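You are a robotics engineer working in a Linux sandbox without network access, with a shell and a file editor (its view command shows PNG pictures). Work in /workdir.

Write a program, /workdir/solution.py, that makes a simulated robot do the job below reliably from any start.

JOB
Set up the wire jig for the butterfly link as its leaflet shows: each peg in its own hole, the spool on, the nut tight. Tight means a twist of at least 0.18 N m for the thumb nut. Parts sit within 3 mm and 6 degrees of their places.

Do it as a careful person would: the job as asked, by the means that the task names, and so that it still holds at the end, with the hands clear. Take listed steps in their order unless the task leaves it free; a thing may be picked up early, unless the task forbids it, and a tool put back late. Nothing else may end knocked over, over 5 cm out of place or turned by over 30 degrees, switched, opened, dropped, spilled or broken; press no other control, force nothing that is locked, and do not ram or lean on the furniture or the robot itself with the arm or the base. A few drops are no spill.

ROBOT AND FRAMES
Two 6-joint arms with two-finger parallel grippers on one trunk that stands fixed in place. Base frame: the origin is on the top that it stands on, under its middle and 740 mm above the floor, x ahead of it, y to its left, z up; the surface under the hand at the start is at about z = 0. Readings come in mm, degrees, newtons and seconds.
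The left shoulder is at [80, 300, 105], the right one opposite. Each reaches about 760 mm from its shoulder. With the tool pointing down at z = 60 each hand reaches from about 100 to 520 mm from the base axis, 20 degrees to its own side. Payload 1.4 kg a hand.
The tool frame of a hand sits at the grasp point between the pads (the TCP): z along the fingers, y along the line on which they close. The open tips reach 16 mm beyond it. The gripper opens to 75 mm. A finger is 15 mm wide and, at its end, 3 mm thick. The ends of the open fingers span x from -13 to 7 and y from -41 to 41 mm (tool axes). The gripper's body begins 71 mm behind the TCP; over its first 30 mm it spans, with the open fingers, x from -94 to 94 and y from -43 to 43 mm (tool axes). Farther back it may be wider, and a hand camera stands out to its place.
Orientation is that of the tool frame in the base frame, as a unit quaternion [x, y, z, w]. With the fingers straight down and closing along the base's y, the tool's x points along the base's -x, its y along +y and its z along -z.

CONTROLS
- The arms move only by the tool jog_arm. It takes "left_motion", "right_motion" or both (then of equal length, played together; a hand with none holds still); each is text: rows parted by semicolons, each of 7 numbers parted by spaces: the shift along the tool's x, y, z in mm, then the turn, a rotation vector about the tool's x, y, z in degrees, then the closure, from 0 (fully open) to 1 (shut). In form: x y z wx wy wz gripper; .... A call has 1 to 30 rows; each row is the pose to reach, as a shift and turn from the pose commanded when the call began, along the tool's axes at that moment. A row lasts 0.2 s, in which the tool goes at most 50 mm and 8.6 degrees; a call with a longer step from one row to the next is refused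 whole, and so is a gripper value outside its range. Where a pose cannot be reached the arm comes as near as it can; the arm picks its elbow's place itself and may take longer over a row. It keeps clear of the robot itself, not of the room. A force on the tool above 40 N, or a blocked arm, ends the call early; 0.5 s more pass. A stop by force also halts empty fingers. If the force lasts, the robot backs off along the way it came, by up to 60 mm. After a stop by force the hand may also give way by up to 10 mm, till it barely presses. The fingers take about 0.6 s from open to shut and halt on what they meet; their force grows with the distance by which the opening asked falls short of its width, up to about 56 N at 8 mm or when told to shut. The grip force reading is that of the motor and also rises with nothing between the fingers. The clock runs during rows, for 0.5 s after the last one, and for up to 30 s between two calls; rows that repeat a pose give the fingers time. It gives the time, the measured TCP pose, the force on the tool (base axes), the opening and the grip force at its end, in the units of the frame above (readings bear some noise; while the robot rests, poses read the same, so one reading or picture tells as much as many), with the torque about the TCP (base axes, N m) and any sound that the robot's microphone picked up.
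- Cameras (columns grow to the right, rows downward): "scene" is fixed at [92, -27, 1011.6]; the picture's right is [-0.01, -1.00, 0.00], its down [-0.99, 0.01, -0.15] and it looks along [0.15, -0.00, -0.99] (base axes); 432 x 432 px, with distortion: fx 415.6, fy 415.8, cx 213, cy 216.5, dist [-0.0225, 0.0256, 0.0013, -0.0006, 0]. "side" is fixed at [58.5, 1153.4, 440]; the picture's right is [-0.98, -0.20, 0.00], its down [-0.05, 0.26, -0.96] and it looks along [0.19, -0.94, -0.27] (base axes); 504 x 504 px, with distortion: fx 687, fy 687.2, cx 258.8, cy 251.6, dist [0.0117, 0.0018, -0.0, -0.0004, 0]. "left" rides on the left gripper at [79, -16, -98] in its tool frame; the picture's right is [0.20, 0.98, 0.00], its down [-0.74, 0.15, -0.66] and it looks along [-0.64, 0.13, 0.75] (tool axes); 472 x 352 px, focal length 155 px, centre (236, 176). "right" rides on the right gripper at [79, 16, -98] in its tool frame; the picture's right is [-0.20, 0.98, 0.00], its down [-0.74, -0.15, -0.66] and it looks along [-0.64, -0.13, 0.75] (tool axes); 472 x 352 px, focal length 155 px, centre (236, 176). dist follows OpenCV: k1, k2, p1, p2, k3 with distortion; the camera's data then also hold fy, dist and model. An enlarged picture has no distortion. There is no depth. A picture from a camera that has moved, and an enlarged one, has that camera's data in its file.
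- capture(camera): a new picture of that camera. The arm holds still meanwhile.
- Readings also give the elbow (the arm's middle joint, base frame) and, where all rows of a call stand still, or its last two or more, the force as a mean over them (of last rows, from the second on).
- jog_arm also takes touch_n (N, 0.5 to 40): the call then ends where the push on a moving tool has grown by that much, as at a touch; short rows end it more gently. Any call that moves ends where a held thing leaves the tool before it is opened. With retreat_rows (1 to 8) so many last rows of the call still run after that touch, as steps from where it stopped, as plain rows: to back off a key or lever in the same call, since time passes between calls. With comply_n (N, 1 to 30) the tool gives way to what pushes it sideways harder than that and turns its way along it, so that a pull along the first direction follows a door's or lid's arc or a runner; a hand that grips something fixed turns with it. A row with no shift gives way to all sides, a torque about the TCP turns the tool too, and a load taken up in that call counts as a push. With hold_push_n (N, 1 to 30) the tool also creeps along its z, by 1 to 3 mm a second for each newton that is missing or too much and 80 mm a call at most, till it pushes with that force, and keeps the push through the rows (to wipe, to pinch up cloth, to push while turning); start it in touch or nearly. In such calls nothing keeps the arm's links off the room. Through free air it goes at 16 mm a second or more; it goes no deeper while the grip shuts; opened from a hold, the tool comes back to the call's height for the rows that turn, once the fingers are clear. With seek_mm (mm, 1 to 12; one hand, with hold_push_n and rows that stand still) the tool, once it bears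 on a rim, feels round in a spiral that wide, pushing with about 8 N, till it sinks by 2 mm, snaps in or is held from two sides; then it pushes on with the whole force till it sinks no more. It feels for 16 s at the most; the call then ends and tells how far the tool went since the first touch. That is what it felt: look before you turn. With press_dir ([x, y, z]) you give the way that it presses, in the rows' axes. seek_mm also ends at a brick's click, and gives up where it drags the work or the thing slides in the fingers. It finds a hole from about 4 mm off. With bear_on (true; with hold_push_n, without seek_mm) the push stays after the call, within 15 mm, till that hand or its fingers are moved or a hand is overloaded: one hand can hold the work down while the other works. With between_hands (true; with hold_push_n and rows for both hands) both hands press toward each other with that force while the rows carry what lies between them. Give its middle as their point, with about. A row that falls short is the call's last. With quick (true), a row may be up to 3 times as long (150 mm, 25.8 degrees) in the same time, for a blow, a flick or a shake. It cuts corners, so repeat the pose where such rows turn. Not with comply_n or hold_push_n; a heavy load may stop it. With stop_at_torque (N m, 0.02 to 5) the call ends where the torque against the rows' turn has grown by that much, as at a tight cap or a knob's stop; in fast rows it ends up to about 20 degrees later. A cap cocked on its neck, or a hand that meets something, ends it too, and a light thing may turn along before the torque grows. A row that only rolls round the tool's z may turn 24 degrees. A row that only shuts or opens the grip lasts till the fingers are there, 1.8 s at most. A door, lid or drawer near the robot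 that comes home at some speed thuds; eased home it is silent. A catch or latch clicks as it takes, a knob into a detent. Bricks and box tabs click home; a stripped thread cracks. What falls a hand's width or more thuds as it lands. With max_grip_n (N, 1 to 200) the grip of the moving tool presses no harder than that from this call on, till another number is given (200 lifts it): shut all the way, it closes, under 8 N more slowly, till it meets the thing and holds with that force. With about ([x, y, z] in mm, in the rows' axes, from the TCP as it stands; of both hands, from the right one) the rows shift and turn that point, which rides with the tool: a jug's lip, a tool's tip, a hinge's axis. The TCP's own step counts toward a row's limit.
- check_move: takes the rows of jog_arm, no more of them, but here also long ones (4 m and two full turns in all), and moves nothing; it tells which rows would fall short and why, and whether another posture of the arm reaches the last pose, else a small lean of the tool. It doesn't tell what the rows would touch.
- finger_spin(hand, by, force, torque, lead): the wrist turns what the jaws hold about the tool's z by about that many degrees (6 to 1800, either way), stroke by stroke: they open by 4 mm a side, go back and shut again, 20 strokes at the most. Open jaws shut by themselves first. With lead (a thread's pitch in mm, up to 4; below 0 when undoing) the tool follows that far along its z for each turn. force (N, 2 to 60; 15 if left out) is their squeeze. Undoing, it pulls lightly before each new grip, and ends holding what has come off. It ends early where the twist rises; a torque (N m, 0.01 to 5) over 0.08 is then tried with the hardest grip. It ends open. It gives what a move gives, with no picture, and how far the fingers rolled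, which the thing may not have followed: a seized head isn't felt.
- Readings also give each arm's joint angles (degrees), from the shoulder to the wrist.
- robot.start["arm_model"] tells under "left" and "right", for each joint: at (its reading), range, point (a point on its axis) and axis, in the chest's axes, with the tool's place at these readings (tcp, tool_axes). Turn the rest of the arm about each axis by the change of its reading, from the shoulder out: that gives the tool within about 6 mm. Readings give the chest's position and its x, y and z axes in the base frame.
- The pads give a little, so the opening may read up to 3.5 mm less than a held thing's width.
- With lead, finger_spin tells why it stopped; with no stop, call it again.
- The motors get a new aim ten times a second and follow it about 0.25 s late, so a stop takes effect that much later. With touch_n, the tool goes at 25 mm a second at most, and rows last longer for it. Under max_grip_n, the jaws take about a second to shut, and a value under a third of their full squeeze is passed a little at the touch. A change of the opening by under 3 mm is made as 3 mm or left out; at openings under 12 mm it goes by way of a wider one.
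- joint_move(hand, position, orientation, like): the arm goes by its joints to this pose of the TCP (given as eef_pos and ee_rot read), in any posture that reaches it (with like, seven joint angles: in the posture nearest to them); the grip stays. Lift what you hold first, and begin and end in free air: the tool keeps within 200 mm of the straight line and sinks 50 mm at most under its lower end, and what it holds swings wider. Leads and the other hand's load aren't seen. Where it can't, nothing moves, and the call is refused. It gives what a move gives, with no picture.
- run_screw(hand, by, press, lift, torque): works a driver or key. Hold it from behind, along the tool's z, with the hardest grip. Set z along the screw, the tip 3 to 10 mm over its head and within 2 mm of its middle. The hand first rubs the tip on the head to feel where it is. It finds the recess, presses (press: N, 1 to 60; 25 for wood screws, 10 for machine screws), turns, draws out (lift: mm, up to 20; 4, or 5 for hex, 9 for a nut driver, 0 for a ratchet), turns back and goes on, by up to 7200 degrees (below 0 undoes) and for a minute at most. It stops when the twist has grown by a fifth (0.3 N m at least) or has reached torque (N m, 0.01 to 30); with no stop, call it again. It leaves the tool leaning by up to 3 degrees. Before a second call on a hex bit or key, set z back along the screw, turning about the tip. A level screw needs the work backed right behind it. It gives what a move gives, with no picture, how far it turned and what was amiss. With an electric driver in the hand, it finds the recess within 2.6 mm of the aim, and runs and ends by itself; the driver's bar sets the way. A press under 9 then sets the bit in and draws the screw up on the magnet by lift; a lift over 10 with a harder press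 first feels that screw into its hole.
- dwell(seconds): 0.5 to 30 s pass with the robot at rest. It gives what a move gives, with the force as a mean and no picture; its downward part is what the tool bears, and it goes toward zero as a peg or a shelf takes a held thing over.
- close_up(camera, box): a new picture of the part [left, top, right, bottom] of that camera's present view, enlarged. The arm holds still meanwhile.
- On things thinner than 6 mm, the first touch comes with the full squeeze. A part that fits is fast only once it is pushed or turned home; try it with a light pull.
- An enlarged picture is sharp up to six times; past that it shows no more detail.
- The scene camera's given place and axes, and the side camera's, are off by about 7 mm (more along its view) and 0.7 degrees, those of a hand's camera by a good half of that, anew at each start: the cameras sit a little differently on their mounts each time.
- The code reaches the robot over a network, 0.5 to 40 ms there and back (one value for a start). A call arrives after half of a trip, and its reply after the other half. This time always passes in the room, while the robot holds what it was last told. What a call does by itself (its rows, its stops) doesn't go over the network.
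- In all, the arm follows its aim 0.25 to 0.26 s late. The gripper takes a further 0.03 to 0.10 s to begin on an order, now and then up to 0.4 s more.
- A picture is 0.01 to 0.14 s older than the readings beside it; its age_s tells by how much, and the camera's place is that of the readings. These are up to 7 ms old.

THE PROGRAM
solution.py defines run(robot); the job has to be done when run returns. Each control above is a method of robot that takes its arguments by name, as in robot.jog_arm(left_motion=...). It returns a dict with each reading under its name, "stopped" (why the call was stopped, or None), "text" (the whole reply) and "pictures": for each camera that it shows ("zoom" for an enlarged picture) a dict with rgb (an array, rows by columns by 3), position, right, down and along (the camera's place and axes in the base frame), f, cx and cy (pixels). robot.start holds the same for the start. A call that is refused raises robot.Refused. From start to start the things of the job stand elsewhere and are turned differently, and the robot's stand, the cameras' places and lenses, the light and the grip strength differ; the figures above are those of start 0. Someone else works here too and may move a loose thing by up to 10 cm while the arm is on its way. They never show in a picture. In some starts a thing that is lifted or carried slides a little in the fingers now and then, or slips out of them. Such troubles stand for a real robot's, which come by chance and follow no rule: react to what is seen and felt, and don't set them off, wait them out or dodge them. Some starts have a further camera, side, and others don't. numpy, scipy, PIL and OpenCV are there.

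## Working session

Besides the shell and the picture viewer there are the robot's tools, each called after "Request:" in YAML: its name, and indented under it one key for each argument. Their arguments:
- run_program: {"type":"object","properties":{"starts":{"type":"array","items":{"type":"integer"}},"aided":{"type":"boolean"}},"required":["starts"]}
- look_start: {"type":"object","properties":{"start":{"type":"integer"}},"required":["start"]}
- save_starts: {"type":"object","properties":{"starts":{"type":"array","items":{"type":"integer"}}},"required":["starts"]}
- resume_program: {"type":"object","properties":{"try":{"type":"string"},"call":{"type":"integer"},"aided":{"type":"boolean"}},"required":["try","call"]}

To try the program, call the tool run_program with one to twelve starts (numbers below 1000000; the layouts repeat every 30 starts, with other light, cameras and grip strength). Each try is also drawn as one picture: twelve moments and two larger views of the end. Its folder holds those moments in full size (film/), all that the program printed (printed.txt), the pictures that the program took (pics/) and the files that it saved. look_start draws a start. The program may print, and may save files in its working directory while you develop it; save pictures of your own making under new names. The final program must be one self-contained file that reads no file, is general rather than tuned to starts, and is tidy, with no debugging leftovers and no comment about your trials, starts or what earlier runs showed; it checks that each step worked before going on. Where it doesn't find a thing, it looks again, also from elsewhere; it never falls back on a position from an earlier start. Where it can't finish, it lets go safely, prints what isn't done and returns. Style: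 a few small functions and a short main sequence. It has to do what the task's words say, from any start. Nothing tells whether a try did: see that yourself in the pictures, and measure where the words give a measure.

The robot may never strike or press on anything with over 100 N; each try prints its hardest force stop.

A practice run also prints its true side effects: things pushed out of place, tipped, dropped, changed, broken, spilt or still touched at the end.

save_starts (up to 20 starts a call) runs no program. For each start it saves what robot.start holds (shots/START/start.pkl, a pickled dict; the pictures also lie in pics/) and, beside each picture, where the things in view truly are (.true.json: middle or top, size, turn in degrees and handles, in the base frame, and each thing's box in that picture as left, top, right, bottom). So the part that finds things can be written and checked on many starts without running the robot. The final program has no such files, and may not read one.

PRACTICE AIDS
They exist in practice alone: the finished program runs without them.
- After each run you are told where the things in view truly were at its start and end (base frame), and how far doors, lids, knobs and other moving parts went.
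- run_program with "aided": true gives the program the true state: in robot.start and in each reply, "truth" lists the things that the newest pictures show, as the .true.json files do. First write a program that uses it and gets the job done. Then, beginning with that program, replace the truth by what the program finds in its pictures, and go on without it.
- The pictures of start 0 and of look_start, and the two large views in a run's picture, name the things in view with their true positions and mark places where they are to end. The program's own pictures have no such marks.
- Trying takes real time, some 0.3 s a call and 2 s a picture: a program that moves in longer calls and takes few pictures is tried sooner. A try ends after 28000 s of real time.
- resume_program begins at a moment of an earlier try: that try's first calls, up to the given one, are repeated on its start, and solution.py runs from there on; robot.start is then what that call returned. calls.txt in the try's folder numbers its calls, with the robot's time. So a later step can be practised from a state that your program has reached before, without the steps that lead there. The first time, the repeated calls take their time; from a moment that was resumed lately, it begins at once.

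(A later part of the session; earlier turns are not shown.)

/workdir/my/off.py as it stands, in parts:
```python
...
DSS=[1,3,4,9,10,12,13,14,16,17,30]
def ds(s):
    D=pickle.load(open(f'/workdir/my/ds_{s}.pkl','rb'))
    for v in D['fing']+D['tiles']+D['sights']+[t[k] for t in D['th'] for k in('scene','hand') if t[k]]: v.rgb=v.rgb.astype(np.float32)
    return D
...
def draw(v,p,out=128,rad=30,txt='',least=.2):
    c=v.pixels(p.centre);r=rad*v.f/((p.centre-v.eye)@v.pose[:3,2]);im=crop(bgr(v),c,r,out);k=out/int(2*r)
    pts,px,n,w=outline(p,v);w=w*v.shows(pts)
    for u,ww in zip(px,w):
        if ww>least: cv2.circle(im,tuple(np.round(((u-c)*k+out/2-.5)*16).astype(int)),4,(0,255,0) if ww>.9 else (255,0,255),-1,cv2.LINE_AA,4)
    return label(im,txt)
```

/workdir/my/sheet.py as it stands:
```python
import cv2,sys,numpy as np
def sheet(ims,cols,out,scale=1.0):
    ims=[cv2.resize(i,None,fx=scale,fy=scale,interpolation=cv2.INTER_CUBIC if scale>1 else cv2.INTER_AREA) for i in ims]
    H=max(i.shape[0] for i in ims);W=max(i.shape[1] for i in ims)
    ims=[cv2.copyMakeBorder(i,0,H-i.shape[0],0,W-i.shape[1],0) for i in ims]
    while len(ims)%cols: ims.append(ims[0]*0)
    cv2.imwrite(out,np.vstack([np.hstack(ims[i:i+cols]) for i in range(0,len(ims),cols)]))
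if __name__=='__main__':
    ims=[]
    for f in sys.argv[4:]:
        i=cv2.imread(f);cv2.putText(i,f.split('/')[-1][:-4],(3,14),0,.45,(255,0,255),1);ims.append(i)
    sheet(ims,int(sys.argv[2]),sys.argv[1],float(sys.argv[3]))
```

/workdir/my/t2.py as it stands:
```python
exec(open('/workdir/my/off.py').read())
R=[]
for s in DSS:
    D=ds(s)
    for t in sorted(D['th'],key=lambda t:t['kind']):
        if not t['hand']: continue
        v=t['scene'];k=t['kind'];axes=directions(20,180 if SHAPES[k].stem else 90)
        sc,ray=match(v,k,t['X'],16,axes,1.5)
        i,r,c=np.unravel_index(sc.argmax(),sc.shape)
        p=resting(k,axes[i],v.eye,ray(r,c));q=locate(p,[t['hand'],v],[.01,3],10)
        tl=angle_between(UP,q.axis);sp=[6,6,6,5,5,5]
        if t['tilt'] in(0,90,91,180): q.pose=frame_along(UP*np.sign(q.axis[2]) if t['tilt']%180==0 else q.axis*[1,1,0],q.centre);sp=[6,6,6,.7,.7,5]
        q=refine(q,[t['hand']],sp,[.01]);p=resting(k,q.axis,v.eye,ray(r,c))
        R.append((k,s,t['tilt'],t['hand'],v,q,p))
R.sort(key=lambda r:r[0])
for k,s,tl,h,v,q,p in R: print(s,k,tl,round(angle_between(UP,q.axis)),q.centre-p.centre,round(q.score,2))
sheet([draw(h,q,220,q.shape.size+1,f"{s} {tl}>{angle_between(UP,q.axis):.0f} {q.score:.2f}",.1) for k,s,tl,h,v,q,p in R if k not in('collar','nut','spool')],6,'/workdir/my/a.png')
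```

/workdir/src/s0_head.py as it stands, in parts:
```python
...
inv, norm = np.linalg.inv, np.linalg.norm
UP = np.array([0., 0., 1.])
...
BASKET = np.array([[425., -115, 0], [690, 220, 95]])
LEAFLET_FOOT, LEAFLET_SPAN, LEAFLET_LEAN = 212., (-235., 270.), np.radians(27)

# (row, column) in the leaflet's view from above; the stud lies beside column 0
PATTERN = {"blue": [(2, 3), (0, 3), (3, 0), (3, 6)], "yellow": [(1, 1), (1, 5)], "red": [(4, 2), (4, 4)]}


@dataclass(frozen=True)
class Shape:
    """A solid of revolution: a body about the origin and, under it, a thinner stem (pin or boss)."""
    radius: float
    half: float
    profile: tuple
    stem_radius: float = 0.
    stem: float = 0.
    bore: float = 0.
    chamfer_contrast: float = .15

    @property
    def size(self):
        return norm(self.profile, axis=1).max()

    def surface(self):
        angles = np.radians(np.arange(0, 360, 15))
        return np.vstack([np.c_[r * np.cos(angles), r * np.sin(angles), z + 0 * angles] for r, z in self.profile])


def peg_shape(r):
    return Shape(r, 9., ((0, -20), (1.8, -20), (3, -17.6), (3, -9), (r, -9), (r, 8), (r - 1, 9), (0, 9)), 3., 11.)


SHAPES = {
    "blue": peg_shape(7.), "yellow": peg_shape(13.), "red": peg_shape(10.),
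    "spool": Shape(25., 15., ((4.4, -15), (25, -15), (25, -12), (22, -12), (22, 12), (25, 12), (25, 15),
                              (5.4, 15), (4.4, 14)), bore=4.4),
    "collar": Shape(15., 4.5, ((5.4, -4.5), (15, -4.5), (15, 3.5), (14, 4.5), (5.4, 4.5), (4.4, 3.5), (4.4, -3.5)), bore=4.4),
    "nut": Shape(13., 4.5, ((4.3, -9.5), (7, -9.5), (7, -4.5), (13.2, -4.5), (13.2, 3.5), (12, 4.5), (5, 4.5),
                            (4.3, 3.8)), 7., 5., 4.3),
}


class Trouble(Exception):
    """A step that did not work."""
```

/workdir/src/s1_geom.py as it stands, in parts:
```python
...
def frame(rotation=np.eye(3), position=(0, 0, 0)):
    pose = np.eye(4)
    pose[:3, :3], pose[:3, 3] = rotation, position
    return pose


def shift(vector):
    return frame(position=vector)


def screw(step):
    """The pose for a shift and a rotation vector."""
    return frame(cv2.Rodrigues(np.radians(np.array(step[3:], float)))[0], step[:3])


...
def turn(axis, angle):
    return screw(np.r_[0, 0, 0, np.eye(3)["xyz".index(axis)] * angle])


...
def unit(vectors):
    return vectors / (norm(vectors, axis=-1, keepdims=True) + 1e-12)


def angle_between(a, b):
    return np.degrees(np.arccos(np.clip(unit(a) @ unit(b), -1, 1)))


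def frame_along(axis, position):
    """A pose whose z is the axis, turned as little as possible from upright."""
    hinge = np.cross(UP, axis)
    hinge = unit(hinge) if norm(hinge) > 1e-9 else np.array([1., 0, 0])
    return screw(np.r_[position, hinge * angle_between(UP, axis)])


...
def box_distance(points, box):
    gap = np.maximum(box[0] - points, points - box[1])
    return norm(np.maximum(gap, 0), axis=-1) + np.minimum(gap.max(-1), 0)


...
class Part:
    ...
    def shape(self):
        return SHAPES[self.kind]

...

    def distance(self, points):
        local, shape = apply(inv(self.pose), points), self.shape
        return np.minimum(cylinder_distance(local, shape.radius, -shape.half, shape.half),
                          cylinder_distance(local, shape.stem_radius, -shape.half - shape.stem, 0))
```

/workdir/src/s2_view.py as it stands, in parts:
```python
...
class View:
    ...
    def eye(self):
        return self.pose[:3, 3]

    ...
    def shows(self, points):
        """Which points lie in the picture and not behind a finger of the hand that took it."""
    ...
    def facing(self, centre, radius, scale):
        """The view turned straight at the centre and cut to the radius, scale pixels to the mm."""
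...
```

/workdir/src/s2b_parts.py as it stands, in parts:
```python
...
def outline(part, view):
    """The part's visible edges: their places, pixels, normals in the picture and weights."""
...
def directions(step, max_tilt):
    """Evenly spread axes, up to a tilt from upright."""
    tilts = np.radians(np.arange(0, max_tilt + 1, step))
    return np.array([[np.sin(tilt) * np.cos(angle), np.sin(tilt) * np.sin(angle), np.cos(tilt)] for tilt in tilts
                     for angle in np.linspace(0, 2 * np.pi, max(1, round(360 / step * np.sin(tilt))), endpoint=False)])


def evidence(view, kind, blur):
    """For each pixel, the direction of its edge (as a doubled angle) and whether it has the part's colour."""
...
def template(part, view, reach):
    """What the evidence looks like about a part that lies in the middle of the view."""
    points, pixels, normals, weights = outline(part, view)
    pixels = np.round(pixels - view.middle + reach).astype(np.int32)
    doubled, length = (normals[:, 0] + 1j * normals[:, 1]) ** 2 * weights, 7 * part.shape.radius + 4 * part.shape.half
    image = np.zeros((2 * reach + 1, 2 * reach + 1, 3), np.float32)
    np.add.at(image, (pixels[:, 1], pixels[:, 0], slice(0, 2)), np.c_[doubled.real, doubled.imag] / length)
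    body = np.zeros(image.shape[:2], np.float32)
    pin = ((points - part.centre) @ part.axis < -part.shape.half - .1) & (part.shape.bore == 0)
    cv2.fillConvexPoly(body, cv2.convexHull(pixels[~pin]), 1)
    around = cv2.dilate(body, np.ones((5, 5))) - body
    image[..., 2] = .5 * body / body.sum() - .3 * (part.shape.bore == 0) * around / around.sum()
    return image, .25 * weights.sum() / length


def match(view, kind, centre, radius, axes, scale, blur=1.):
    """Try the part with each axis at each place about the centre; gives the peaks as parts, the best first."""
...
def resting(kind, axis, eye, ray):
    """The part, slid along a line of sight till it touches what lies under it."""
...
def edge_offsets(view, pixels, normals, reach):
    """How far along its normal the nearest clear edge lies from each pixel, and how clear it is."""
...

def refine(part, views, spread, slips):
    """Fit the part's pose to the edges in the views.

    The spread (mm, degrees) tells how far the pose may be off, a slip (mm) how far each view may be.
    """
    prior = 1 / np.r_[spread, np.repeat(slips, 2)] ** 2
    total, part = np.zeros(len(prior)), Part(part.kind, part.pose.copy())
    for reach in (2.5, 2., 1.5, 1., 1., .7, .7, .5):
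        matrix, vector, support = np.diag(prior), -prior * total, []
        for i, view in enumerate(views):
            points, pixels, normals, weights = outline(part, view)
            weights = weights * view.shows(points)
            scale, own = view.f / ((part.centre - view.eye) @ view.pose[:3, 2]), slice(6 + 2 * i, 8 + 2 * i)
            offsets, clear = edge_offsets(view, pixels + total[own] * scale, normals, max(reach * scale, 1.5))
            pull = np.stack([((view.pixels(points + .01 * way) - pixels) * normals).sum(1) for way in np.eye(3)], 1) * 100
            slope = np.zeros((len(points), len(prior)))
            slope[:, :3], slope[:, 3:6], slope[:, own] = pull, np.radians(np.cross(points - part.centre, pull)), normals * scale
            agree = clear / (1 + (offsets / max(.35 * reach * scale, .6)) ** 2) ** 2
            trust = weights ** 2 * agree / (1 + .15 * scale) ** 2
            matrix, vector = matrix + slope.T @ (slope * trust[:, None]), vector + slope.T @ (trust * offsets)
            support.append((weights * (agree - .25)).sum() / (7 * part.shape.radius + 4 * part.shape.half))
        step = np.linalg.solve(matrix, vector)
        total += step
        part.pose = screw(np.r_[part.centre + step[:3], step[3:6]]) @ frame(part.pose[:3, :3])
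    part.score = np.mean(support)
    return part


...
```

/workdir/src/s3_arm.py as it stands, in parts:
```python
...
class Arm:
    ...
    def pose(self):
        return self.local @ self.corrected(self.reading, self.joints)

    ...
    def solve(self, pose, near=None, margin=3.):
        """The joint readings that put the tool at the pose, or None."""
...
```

```bash
cd /workdir && python3 - <<'E'
p='src/s0_head.py';s=open(p).read()
i=s.index("@dataclass(frozen=True)");j=s.index("class Trouble")
s=s[:i]+'''@dataclass(frozen=True)
class Shape:
    """A solid of revolution: a body about the origin and, under it, a thinner stem (pin or boss)."""
    radius: float
    half: float
    stem_radius: float
    stem: float
    bore: float
    chamfer_contrast: float
    profile: tuple

    @property
    def size(self):
        return norm(self.profile, axis=1).max()

    @property
    def girth(self):
        """About the length of its outline."""
        return 7 * self.radius + 4 * self.half

    def surface(self):
        angles = np.radians(np.arange(0, 360, 15))
        return np.vstack([np.c_[r * np.cos(angles), r * np.sin(angles), z + 0 * angles] for r, z in self.profile])


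def peg_shape(r):
    return Shape(r, 9., 3., 11., 0., .3, ((0, -20), (2.1, -20), (3, -18.8), (3, -9), (r, -8.8), (r, 8), (r - 1, 9), (0, 9)))


SHAPES = {
    "blue": peg_shape(7.), "yellow": peg_shape(13.), "red": peg_shape(10.),
    "spool": Shape(25., 15., 0., 0., 4.5, .4, ((4.5, -15), (25, -15), (25, -12), (21.8, -12), (21.8, 12), (25, 12),
                                               (25, 15), (5.5, 15), (4.5, 14))),
    "collar": Shape(15., 4.5, 0., 0., 4.5, .4, ((5.5, -4.5), (14.4, -4.5), (15, -3.9), (15, 3.9), (14.4, 4.5),
                                                (5.5, 4.5), (4.5, 3.5), (4.5, -3.5))),
    "nut": Shape(13., 4.5, 7., 5., 4.1, .6, ((4.1, -9.5), (7.2, -9.5), (7.2, -4.5), (13.2, -4.4), (13.2, 3.1),
                                             (12.2, 4.5), (4.9, 4.5), (4.1, 3.7))),
}


'''+s[j:]
open(p,'w').write(s)
p='src/s1_geom.py';s=open(p).read()
s=s.replace('''    """A pose whose z is the axis, turned as little as possible from upright."""
    hinge = np.cross(UP, axis)
    hinge = unit(hinge) if norm(hinge) > 1e-9 else np.array([1., 0, 0])
    return screw(np.r_[position, hinge * angle_between(UP, axis)])
''','''    """A pose whose z is the axis and whose y is level."""
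    return shift(position) @ turn("z", np.degrees(np.arctan2(axis[1], axis[0]))) @ turn("y", angle_between(UP, axis))
''')
s=s.replace('''    def distance(self, points):''','''    @property
    def tilt(self):
        return angle_between(UP, self.axis)

    def distance(self, points):''')
open(p,'w').write(s)
E
cat > src/s2c_survey.py <<'E'
def likely_places(kind, views, count):
    """The places in the scene camera's tiles that look most like that kind of part."""
    axes, found = directions(20, 60) if kind in ("collar", "nut") else directions(45, 90), []
    for view, centre in zip(views, TILES):
        scores, ray = match(view, kind, centre, 112, axes, 1.2)
        best = scores.max(0)
        peaks = np.argwhere((best == ndimage.maximum_filter(best, 19)) & (best > .35))
        found += [(best[row, col], axes[scores[:, row, col].argmax()], ray(row, col)) for row, col in peaks]
    places = []
    for _, axis, ray in sorted(found, key=lambda peak: -peak[0]):
        centre = resting(kind, axis, views[0].eye, ray).centre
        on_leaflet = centre[1] > LEAFLET_FOOT + 5 and LEAFLET_SPAN[0] - 20 < centre[0] < LEAFLET_SPAN[1] + 20
        if not on_leaflet and box_distance(centre, BASKET) > 0 and all(norm(centre - other) > 13 for other in places):
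            places.append(centre)
        if len(places) == count:
            break
    return places


def seen_from_above(kind, view, centre):
    axes = directions(20, 180 if SHAPES[kind].stem else 90)
    scores, ray = match(view, kind, centre, 7, axes, 2.)
    scores[0] += .05
    i, row, col = np.unravel_index(scores.argmax(), scores.shape)
    part = resting(kind, axes[i], view.eye, ray(row, col))
    part.score = scores.max()
    return part


E
python3 - <<'E'
p='/workdir/src/s0_head.py';s=open(p).read()
s=s.replace("\n# (row, column)","TILES = np.array([[x, y, 15.] for x in (-280, -70, 140, 350) for y in (-145, 65, 275)])\n\n# (row, column)");open(p,'w').write(s)
E
cat > my/t.py <<'E'
exec(open('/workdir/my/off.py').read())
TILES=np.array([[x,y,15.] for x,y in itertools.product((-190,20,230),(-130,100))])
for s in DSS:
    D=ds(s);t0=time.time();out=[]
    for k in SHAPES:
        P=likely_places(k,D['tiles'],8);T=[t for t in D['th'] if t['kind']==k]
        out.append(k+' '+''.join('X' if min(norm((t['X']-p)[:2]) for t in T)<14 else 'o' if min(norm((t['X']-p)[:2]) for t in D['th'])<14 else '.' for p in P))
    print(s,out,round(time.time()-t0,1))
    for t in D['th']:
        if t['kind'] in('yellow','nut','collar'):
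            r=[seen_from_above(k,t['scene'],t['X']) for k in('yellow','nut','collar')];print('     ',t['kind'],t['tilt'],' '.join(f'{p.score:.2f}@{p.tilt:.0f}' for p in r),end=' |')
    print()
E
time python3 my/t.py; python3 my/t2.py | grep -E "nut|coll"
```

```text
1 ['blue XXXXo', 'yellow XXoo', 'red XXoooooo', 'spool X....', 'collar Xooo....', 'nut Xoooo.o.'] 14.8
      yellow 0 1.19@0 1.26@0 0.65@20 |      yellow 0 1.33@0 1.35@0 0.71@20 |      collar 0 0.53@40 0.46@20 1.56@0 |      nut 0 0.60@0 1.33@0 0.96@0 |
3 ['blue XXXXo', 'yellow XXooo', 'red XXoooo', 'spool X.......', 'collar Xoo.o..o', 'nut Xooooo..'] 14.7
      yellow 0 1.16@0 1.20@0 0.63@40 |      yellow 0 1.29@0 1.24@0 0.61@40 |      collar 41 0.35@0 0.57@0 1.18@40 |      nut 59 0.58@0 1.35@60 0.65@60 |
4 ['blue XXXXo', 'yellow XXooo', 'red XXooooo', 'spool X.......', 'collar ooXoo...', 'nut Xoooo..o'] 14.4
      yellow 0 1.25@0 1.32@20 0.68@20 |      yellow 0 1.34@0 1.43@0 0.76@20 |      collar 44 0.23@20 0.42@40 0.90@40 |      nut 0 0.65@0 1.29@0 1.20@0 |
9 ['blue XXXXoo', 'yellow XXoooo', 'red XXooo', 'spool X.......', 'collar X.......', 'nut ooXoo...'] 14.3
      yellow 0 1.29@0 1.39@0 0.69@0 |      yellow 0 1.32@0 1.28@0 0.63@40 |      collar 32 0.38@20 0.53@40 1.16@40 |      nut 47 0.63@60 0.79@60 0.28@80 |
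10 ['blue XXXXo', 'yellow Xooo', 'red XXoooo.', 'spool X.......', 'collar Xoo...o.', 'nut oXooo'] 12.9
      yellow 0 1.27@0 1.29@20 0.74@20 |      yellow 0 1.33@0 1.46@0 0.57@0 |      collar 0 0.20@0 0.25@60 0.75@20 |      nut 0 0.28@160 0.53@40 0.56@40 |
12 ['blue XXXXo', 'yellow XXooo', 'red XXooooo', 'spool X.......', 'collar Xooo.o..', 'nut Xooooo'] 13.8
      yellow 0 1.27@0 1.22@0 0.57@40 |      yellow 0 1.34@0 1.33@0 0.71@20 |      collar 21 0.35@40 0.41@0 1.39@0 |      nut 24 0.94@180 1.36@20 0.80@0 |
13 ['blue XXXo', 'yellow XoXo', 'red XXoooo', 'spool X.......', 'collar Xoo.....', 'nut Xooo...o'] 14.4
      yellow 0 1.27@0 1.35@20 0.75@0 |      yellow 0 1.27@0 1.21@0 0.59@60 |      collar 21 0.25@160 0.38@0 1.05@20 |      nut 0 0.90@0 1.32@0 0.68@20 |
14 ['blue XXXXo', 'yellow XXooo', 'red XXoooooo', 'spool X.......', 'collar X.oo.o..', 'nut ooXooo.o'] 14.2
      yellow 0 1.29@0 1.43@0 0.66@0 |      yellow 0 1.31@0 1.29@0 0.64@20 |      collar 0 0.58@40 0.61@20 1.51@0 |      nut 56 0.64@20 1.07@120 0.62@60 |
16 ['blue XXXo.', 'yellow XXooo', 'red XXooooo', 'spool X.......', 'collar Xooooo.o', 'nut oXooooo.'] 14.2
      yellow 0 1.24@0 1.24@0 0.65@40 |      yellow 0 1.27@0 1.29@0 0.57@60 |      collar 0 0.41@40 0.32@0 1.52@0 |      nut 53 0.48@20 1.11@60 0.46@40 |
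17 ['blue XXXo', 'yellow XXooo', 'red XXooooo', 'spool X.o.....', 'collar Xooo....', 'nut Xooooo.o'] 14.0
      yellow 0 1.28@0 1.28@0 0.70@20 |      yellow 0 1.35@0 1.34@0 0.70@20 |      collar 0 0.49@40 0.59@20 1.40@0 |      nut 0 0.94@160 1.48@0 0.82@0 |
30 ['blue XXXXo.', 'yellow XooooX', 'red XXooooo', 'spool X.....o', 'collar X..oo...', 'nut Xoooo...'] 13.8
      yellow 180 1.30@180 1.39@0 0.77@20 |      yellow 0 1.34@0 1.28@0 0.65@40 |      collar 0 0.64@40 0.71@40 1.47@0 |      nut 0 1.00@0 1.56@0 0.62@20 |
3 collar 41 41 [-0.3  -0.65 -0.2 ] 0.84
9 collar 32 32 [-0.5   0.11 -2.24] 0.48
10 collar 0 0 [-0.65 -7.55 -2.94] 0.85
12 collar 21 22 [ 3.3  -2.91 -0.33] 0.56
13 collar 21 20 [-0.61 -0.06 -3.17] 0.65
14 collar 0 1 [ 0.37 -2.4  -1.42] 0.76
17 collar 0 1 [-0.6  -2.98 -5.29] 0.74
1 nut 0 0 [-1.38 -2.56 -0.77] 0.32
3 nut 59 59 [-2.7  -2.39  0.85] 0.54
4 nut 0 0 [-0.62  2.46  1.09] 0.38
9 nut 47 46 [-2.19  0.66  1.19] 0.56
10 nut 0 0 [-1.81 -7.02 -8.75] -0.14
12 nut 24 23 [-0.18 -6.68 -9.66] 0.13
13 nut 0 0 [-1.   -0.22 -1.68] 0.27
14 nut 56 56 [ 0.17 -5.88  0.4 ] 0.58
30 nut 0 0 [-1.06 -4.64 -0.17] 0.2
real	3m4.836s
user	3m2.939s
sys	0m0.544s
```

```bash
cd /workdir && python3 - <<'E'
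p='src/s2b_parts.py';s=open(p).read()
i=s.index("def refine(")
s=s[:i]+'''def refine(part, view, spread):
    """Fit the part's pose to the edges in the view. The spread (mm, degrees) tells how far off it may be."""
    prior, total, part = 1 / np.square(spread), np.zeros(6), Part(part.kind, part.pose)
    for reach in (2., 1.5, 1., 1., .7, .7, .5):
        points, pixels, normals, weights = outline(part, view)
        weights, scale = weights * view.shows(points), view.f / ((part.centre - view.eye) @ view.pose[:3, 2])
        offsets, clear = edge_offsets(view, pixels, normals, max(reach * scale, 1.5))
        pull = np.stack([((view.pixels(points + .01 * way) - pixels) * normals).sum(1) for way in np.eye(3)], 1) * 100
        slope = np.c_[pull, np.radians(np.cross(points - part.centre, pull))]
        agree = clear / (1 + (offsets / max(.35 * reach * scale, .6)) ** 2) ** 2
        trust = weights ** 2 * agree / (1 + .15 * scale) ** 2
        step = np.linalg.solve(np.diag(prior) + slope.T @ (slope * trust[:, None]), slope.T @ (trust * offsets) - prior * total)
        total += step
        part.pose = screw(np.r_[part.centre + step[:3], step[3:]]) @ frame(part.pose[:3, :3])
    part.score = (weights * (agree - .25)).sum() / part.shape.girth
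    return part


def locate(guess, view, radius, axes, spread):
    """The pose near the guess, starting from one of the axes, that best explains the view."""
    scores, ray = match(view, guess.kind, guess.centre, radius, axes, 2.)
    merits, found = scores.max((1, 2)), []
    for i, farther in itertools.product(np.argsort(-merits)[:5], (-1.4, 0, 1.4)):
        sight = ray(*np.unravel_index(scores[i].argmax(), scores[i].shape))
        centre = view.eye + sight * (norm(guess.centre - view.eye) + farther * spread[2])
        found.append(refine(Part(guess.kind, frame_along(axes[i], centre)), view, spread))
        found[-1].score += merits[i]
    return max(found, key=lambda part: part.score)


'''
s=s.replace("doubled, length = (normals[:, 0] + 1j * normals[:, 1]) ** 2 * weights, 7 * part.shape.radius + 4 * part.shape.half","doubled = (normals[:, 0] + 1j * normals[:, 1]) ** 2 * weights / part.shape.girth")
s=s.replace("np.c_[doubled.real, doubled.imag] / length","np.c_[doubled.real, doubled.imag]").replace("weights.sum() / length","weights.sum() / part.shape.girth")
open(p,'w').write(s)
E
cat > my/t2.py <<'E'
exec(open('/workdir/my/off.py').read())
R=[];t0=time.time()
for s in DSS:
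    D=ds(s)
    for t in sorted(D['th'],key=lambda t:t['kind']):
        if not t['hand']: continue
        v=t['scene'];k=t['kind'];axes=directions(20,180 if SHAPES[k].stem else 90)
        sc,ray=match(v,k,t['X'],16,axes,1.5)
        i,r,c=np.unravel_index(sc.argmax(),sc.shape)
        p=resting(k,axes[i],v.eye,ray(r,c));q=locate(p,t['hand'],12,directions(15,180 if SHAPES[k].stem else 90),[6]*6)
        p=resting(k,q.axis,v.eye,ray(r,c))
        e=locate(Part(k,shift(p.centre+t['hand'].pose[:3,0]*(22+p.shape.radius))),t['hand'],8,directions(15,180 if SHAPES[k].stem else 90),[6]*6)
        R.append((k,s,t['tilt'],t['hand'],e,q,p))
R.sort(key=lambda r:r[0]);print(time.time()-t0)
for k,s,tl,h,e,q,p in R: print(s,k,tl,round(q.tilt),(q.centre-p.centre).round(1),round(q.score,2),round(e.score,2))
E
python3 my/t2.py | paste - -
```

```text
60.60195875167847	4 blue 0 0 [ 0.4 -1.3 -0.7] 1.78 0.32
9 blue 0 0 [ 2.   0.9 -2.5] 1.54 0.31	10 blue 0 0 [-1.3 -0.1 -1.9] 1.59 -0.34
12 blue 0 0 [ 0.3 -0.4 -3. ] 1.75 -0.07	13 blue 66 67 [ 1.2 -1.3  0.3] 1.24 0.25
16 blue 90 88 [ 3.4 -4.3 -4.4] 1.44 -0.26	16 blue 91 89 [ 3.  -7.2 -3.2] 1.5 -0.06
17 blue 66 67 [ 0.8 -1.6 -1.8] 1.49 0.02	3 collar 41 41 [-0.4 -0.7 -0.1] 2.02 -0.44
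9 collar 32 32 [-0.5  0.1 -2.2] 1.85 0.37	10 collar 0 0 [-0.7 -7.6 -2.9] 2.09 -0.18
12 collar 21 21 [ 3.3 -2.9 -0.4] 1.62 0.06	13 collar 21 20 [-0.4 -0.2 -2.7] 1.88 0.32
14 collar 0 1 [ 0.2 -2.3 -1.8] 2.24 -0.03	17 collar 0 1 [-0.8 -2.8 -5.7] 2.05 0.23
1 nut 0 1 [-1.2 -2.4 -1.2] 1.74 -0.19	3 nut 59 59 [-2.6 -2.3  0.6] 1.92 0.48
4 nut 0 0 [-0.5  2.5  0.9] 1.9 -0.31	9 nut 47 46 [-2.2  0.6  1.2] 1.45 -0.22
10 nut 0 42 [-2.9 -9.8 -9.5] 1.02 0.5	12 nut 24 23 [-1.6 -8.9 -2.6] 1.77 0.66
13 nut 0 1 [-1.  -0.  -2.1] 1.76 -0.42	14 nut 56 56 [ 0.2 -5.9  0.5] 1.92 -0.49
30 nut 0 2 [-1.3 -4.8 -0.2] 1.72 0.77	1 red 90 89 [ 2.3 -0.4 -1.3] 1.35 -0.01
9 red 0 1 [1.9 0.1 0.4] 1.82 -0.27	9 red 90 90 [-1.   0.2 -2.6] 1.52 -0.32
10 red 90 72 [ 1.6 -3.1  0.5] 0.8 0.09	12 red 0 1 [-3.4  0.8 -4.8] 1.43 0.18
13 red 180 179 [ 0.9 -0.4  0.3] 1.96 -0.08	13 red 90 89 [ 0.5 -2.5  0. ] 1.57 0.16
17 red 0 0 [  1.9  -0.4 -13.5] 1.5 0.17	1 spool 0 1 [-1.7 -3.3 -4.3] 1.64 -0.04
4 spool 0 1 [-1.5  1.7 -1.6] 1.3 0.2	13 spool 0 1 [-0.5 -0.3 -2.5] 1.6 -0.18
17 spool 0 1 [ 3.1 -2.9 -2. ] 1.76 -0.1	30 spool 0 1 [-0.3 -0.6 -2.3] 2.34 -0.17
9 yellow 0 0 [ 2.9  0.3 -1.3] 1.74 -0.05	30 yellow 180 179 [ 2.1  0.6 -3.2] 1.81 -0.29
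```

```bash
cd /workdir && cat > my/t.py <<'E'
exec(open('/workdir/my/off.py').read())
D=ds(10);ims=[]
for t in D['th']:
    if not t['hand'] or t['kind'] not in('nut','red'): continue
    v=t['scene'];k=t['kind'];axes=directions(20,180)
    sc,ray=match(v,k,t['X'],16,axes,1.5);i,r,c=np.unravel_index(sc.argmax(),sc.shape)
    p=resting(k,axes[i],v.eye,ray(r,c));print(p.centre,t['X'],p.tilt)
    A=directions(15,180);sc,ray=match(t['hand'],k,p.centre,12,A,2.);m=sc.max((1,2))
    for i in np.argsort(-m)[:8]: print('  ',A[i],m[i],np.unravel_index(sc[i].argmax(),sc[i].shape))
    q=locate(p,t['hand'],12,A,[6]*6)
    f=evidence(t['hand'].facing(p.centre,36,2.),k,1.)
    ims+=[draw(t['hand'],p,300),draw(t['hand'],q,300),cv2.resize((np.dstack([f[...,0]/2+.5,f[...,1]/2+.5,f[...,2]])*255).astype(np.uint8),(300,300))]
sheet(ims,3,'/workdir/my/a.png')
E
python3 my/t.py
```

```text
[293.63  92.15  20.  ] [289.88  92.13  10.  ] 0.00016206414022627367
   [1. 0. 0.] 0.7811574441082073 (np.int64(15), np.int64(36))
   [-0.43 -0.56  0.71] 0.7192936330471399 (np.int64(8), np.int64(33))
   [ 0.93 -0.26  0.26] 0.7070581058286272 (np.int64(14), np.int64(35))
   [-0.25 -0.43  0.87] 0.7014067168505688 (np.int64(12), np.int64(35))
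   [ 0.52  0.48 -0.71] 0.6981546784346959 (np.int64(9), np.int64(33))
   [0.97 0.   0.26] 0.6976388458935721 (np.int64(14), np.int64(33))
   [-0.19 -0.68  0.71] 0.6571064586909313 (np.int64(10), np.int64(33))
   [-0.19  0.68 -0.71] 0.6560795995424379 (np.int64(19), np.int64(36))
[-224.85  -85.66   19.5 ] [-223.11  -97.41   17.  ] 0.00016206414022627367
   [-0.43 -0.56  0.71] 1.0239749516915837 (np.int64(20), np.int64(48))
   [-0.19 -0.68  0.71] 1.0210683907937566 (np.int64(22), np.int64(48))
   [0.13 0.22 0.97] 0.9432480129626913 (np.int64(21), np.int64(48))
   [-0.25 -0.43  0.87] 0.9402144329263531 (np.int64(21), np.int64(48))
   [-0.   -0.5   0.87] 0.9287852786002904 (np.int64(22), np.int64(48))
   [-0.19 -0.84  0.5 ] 0.9085146505898292 (np.int64(23), np.int64(46))
   [0. 0. 1.] 0.899728429864306 (np.int64(22), np.int64(48))
   [-0.43 -0.75  0.5 ] 0.8987058893256232 (np.int64(21), np.int64(46))
```

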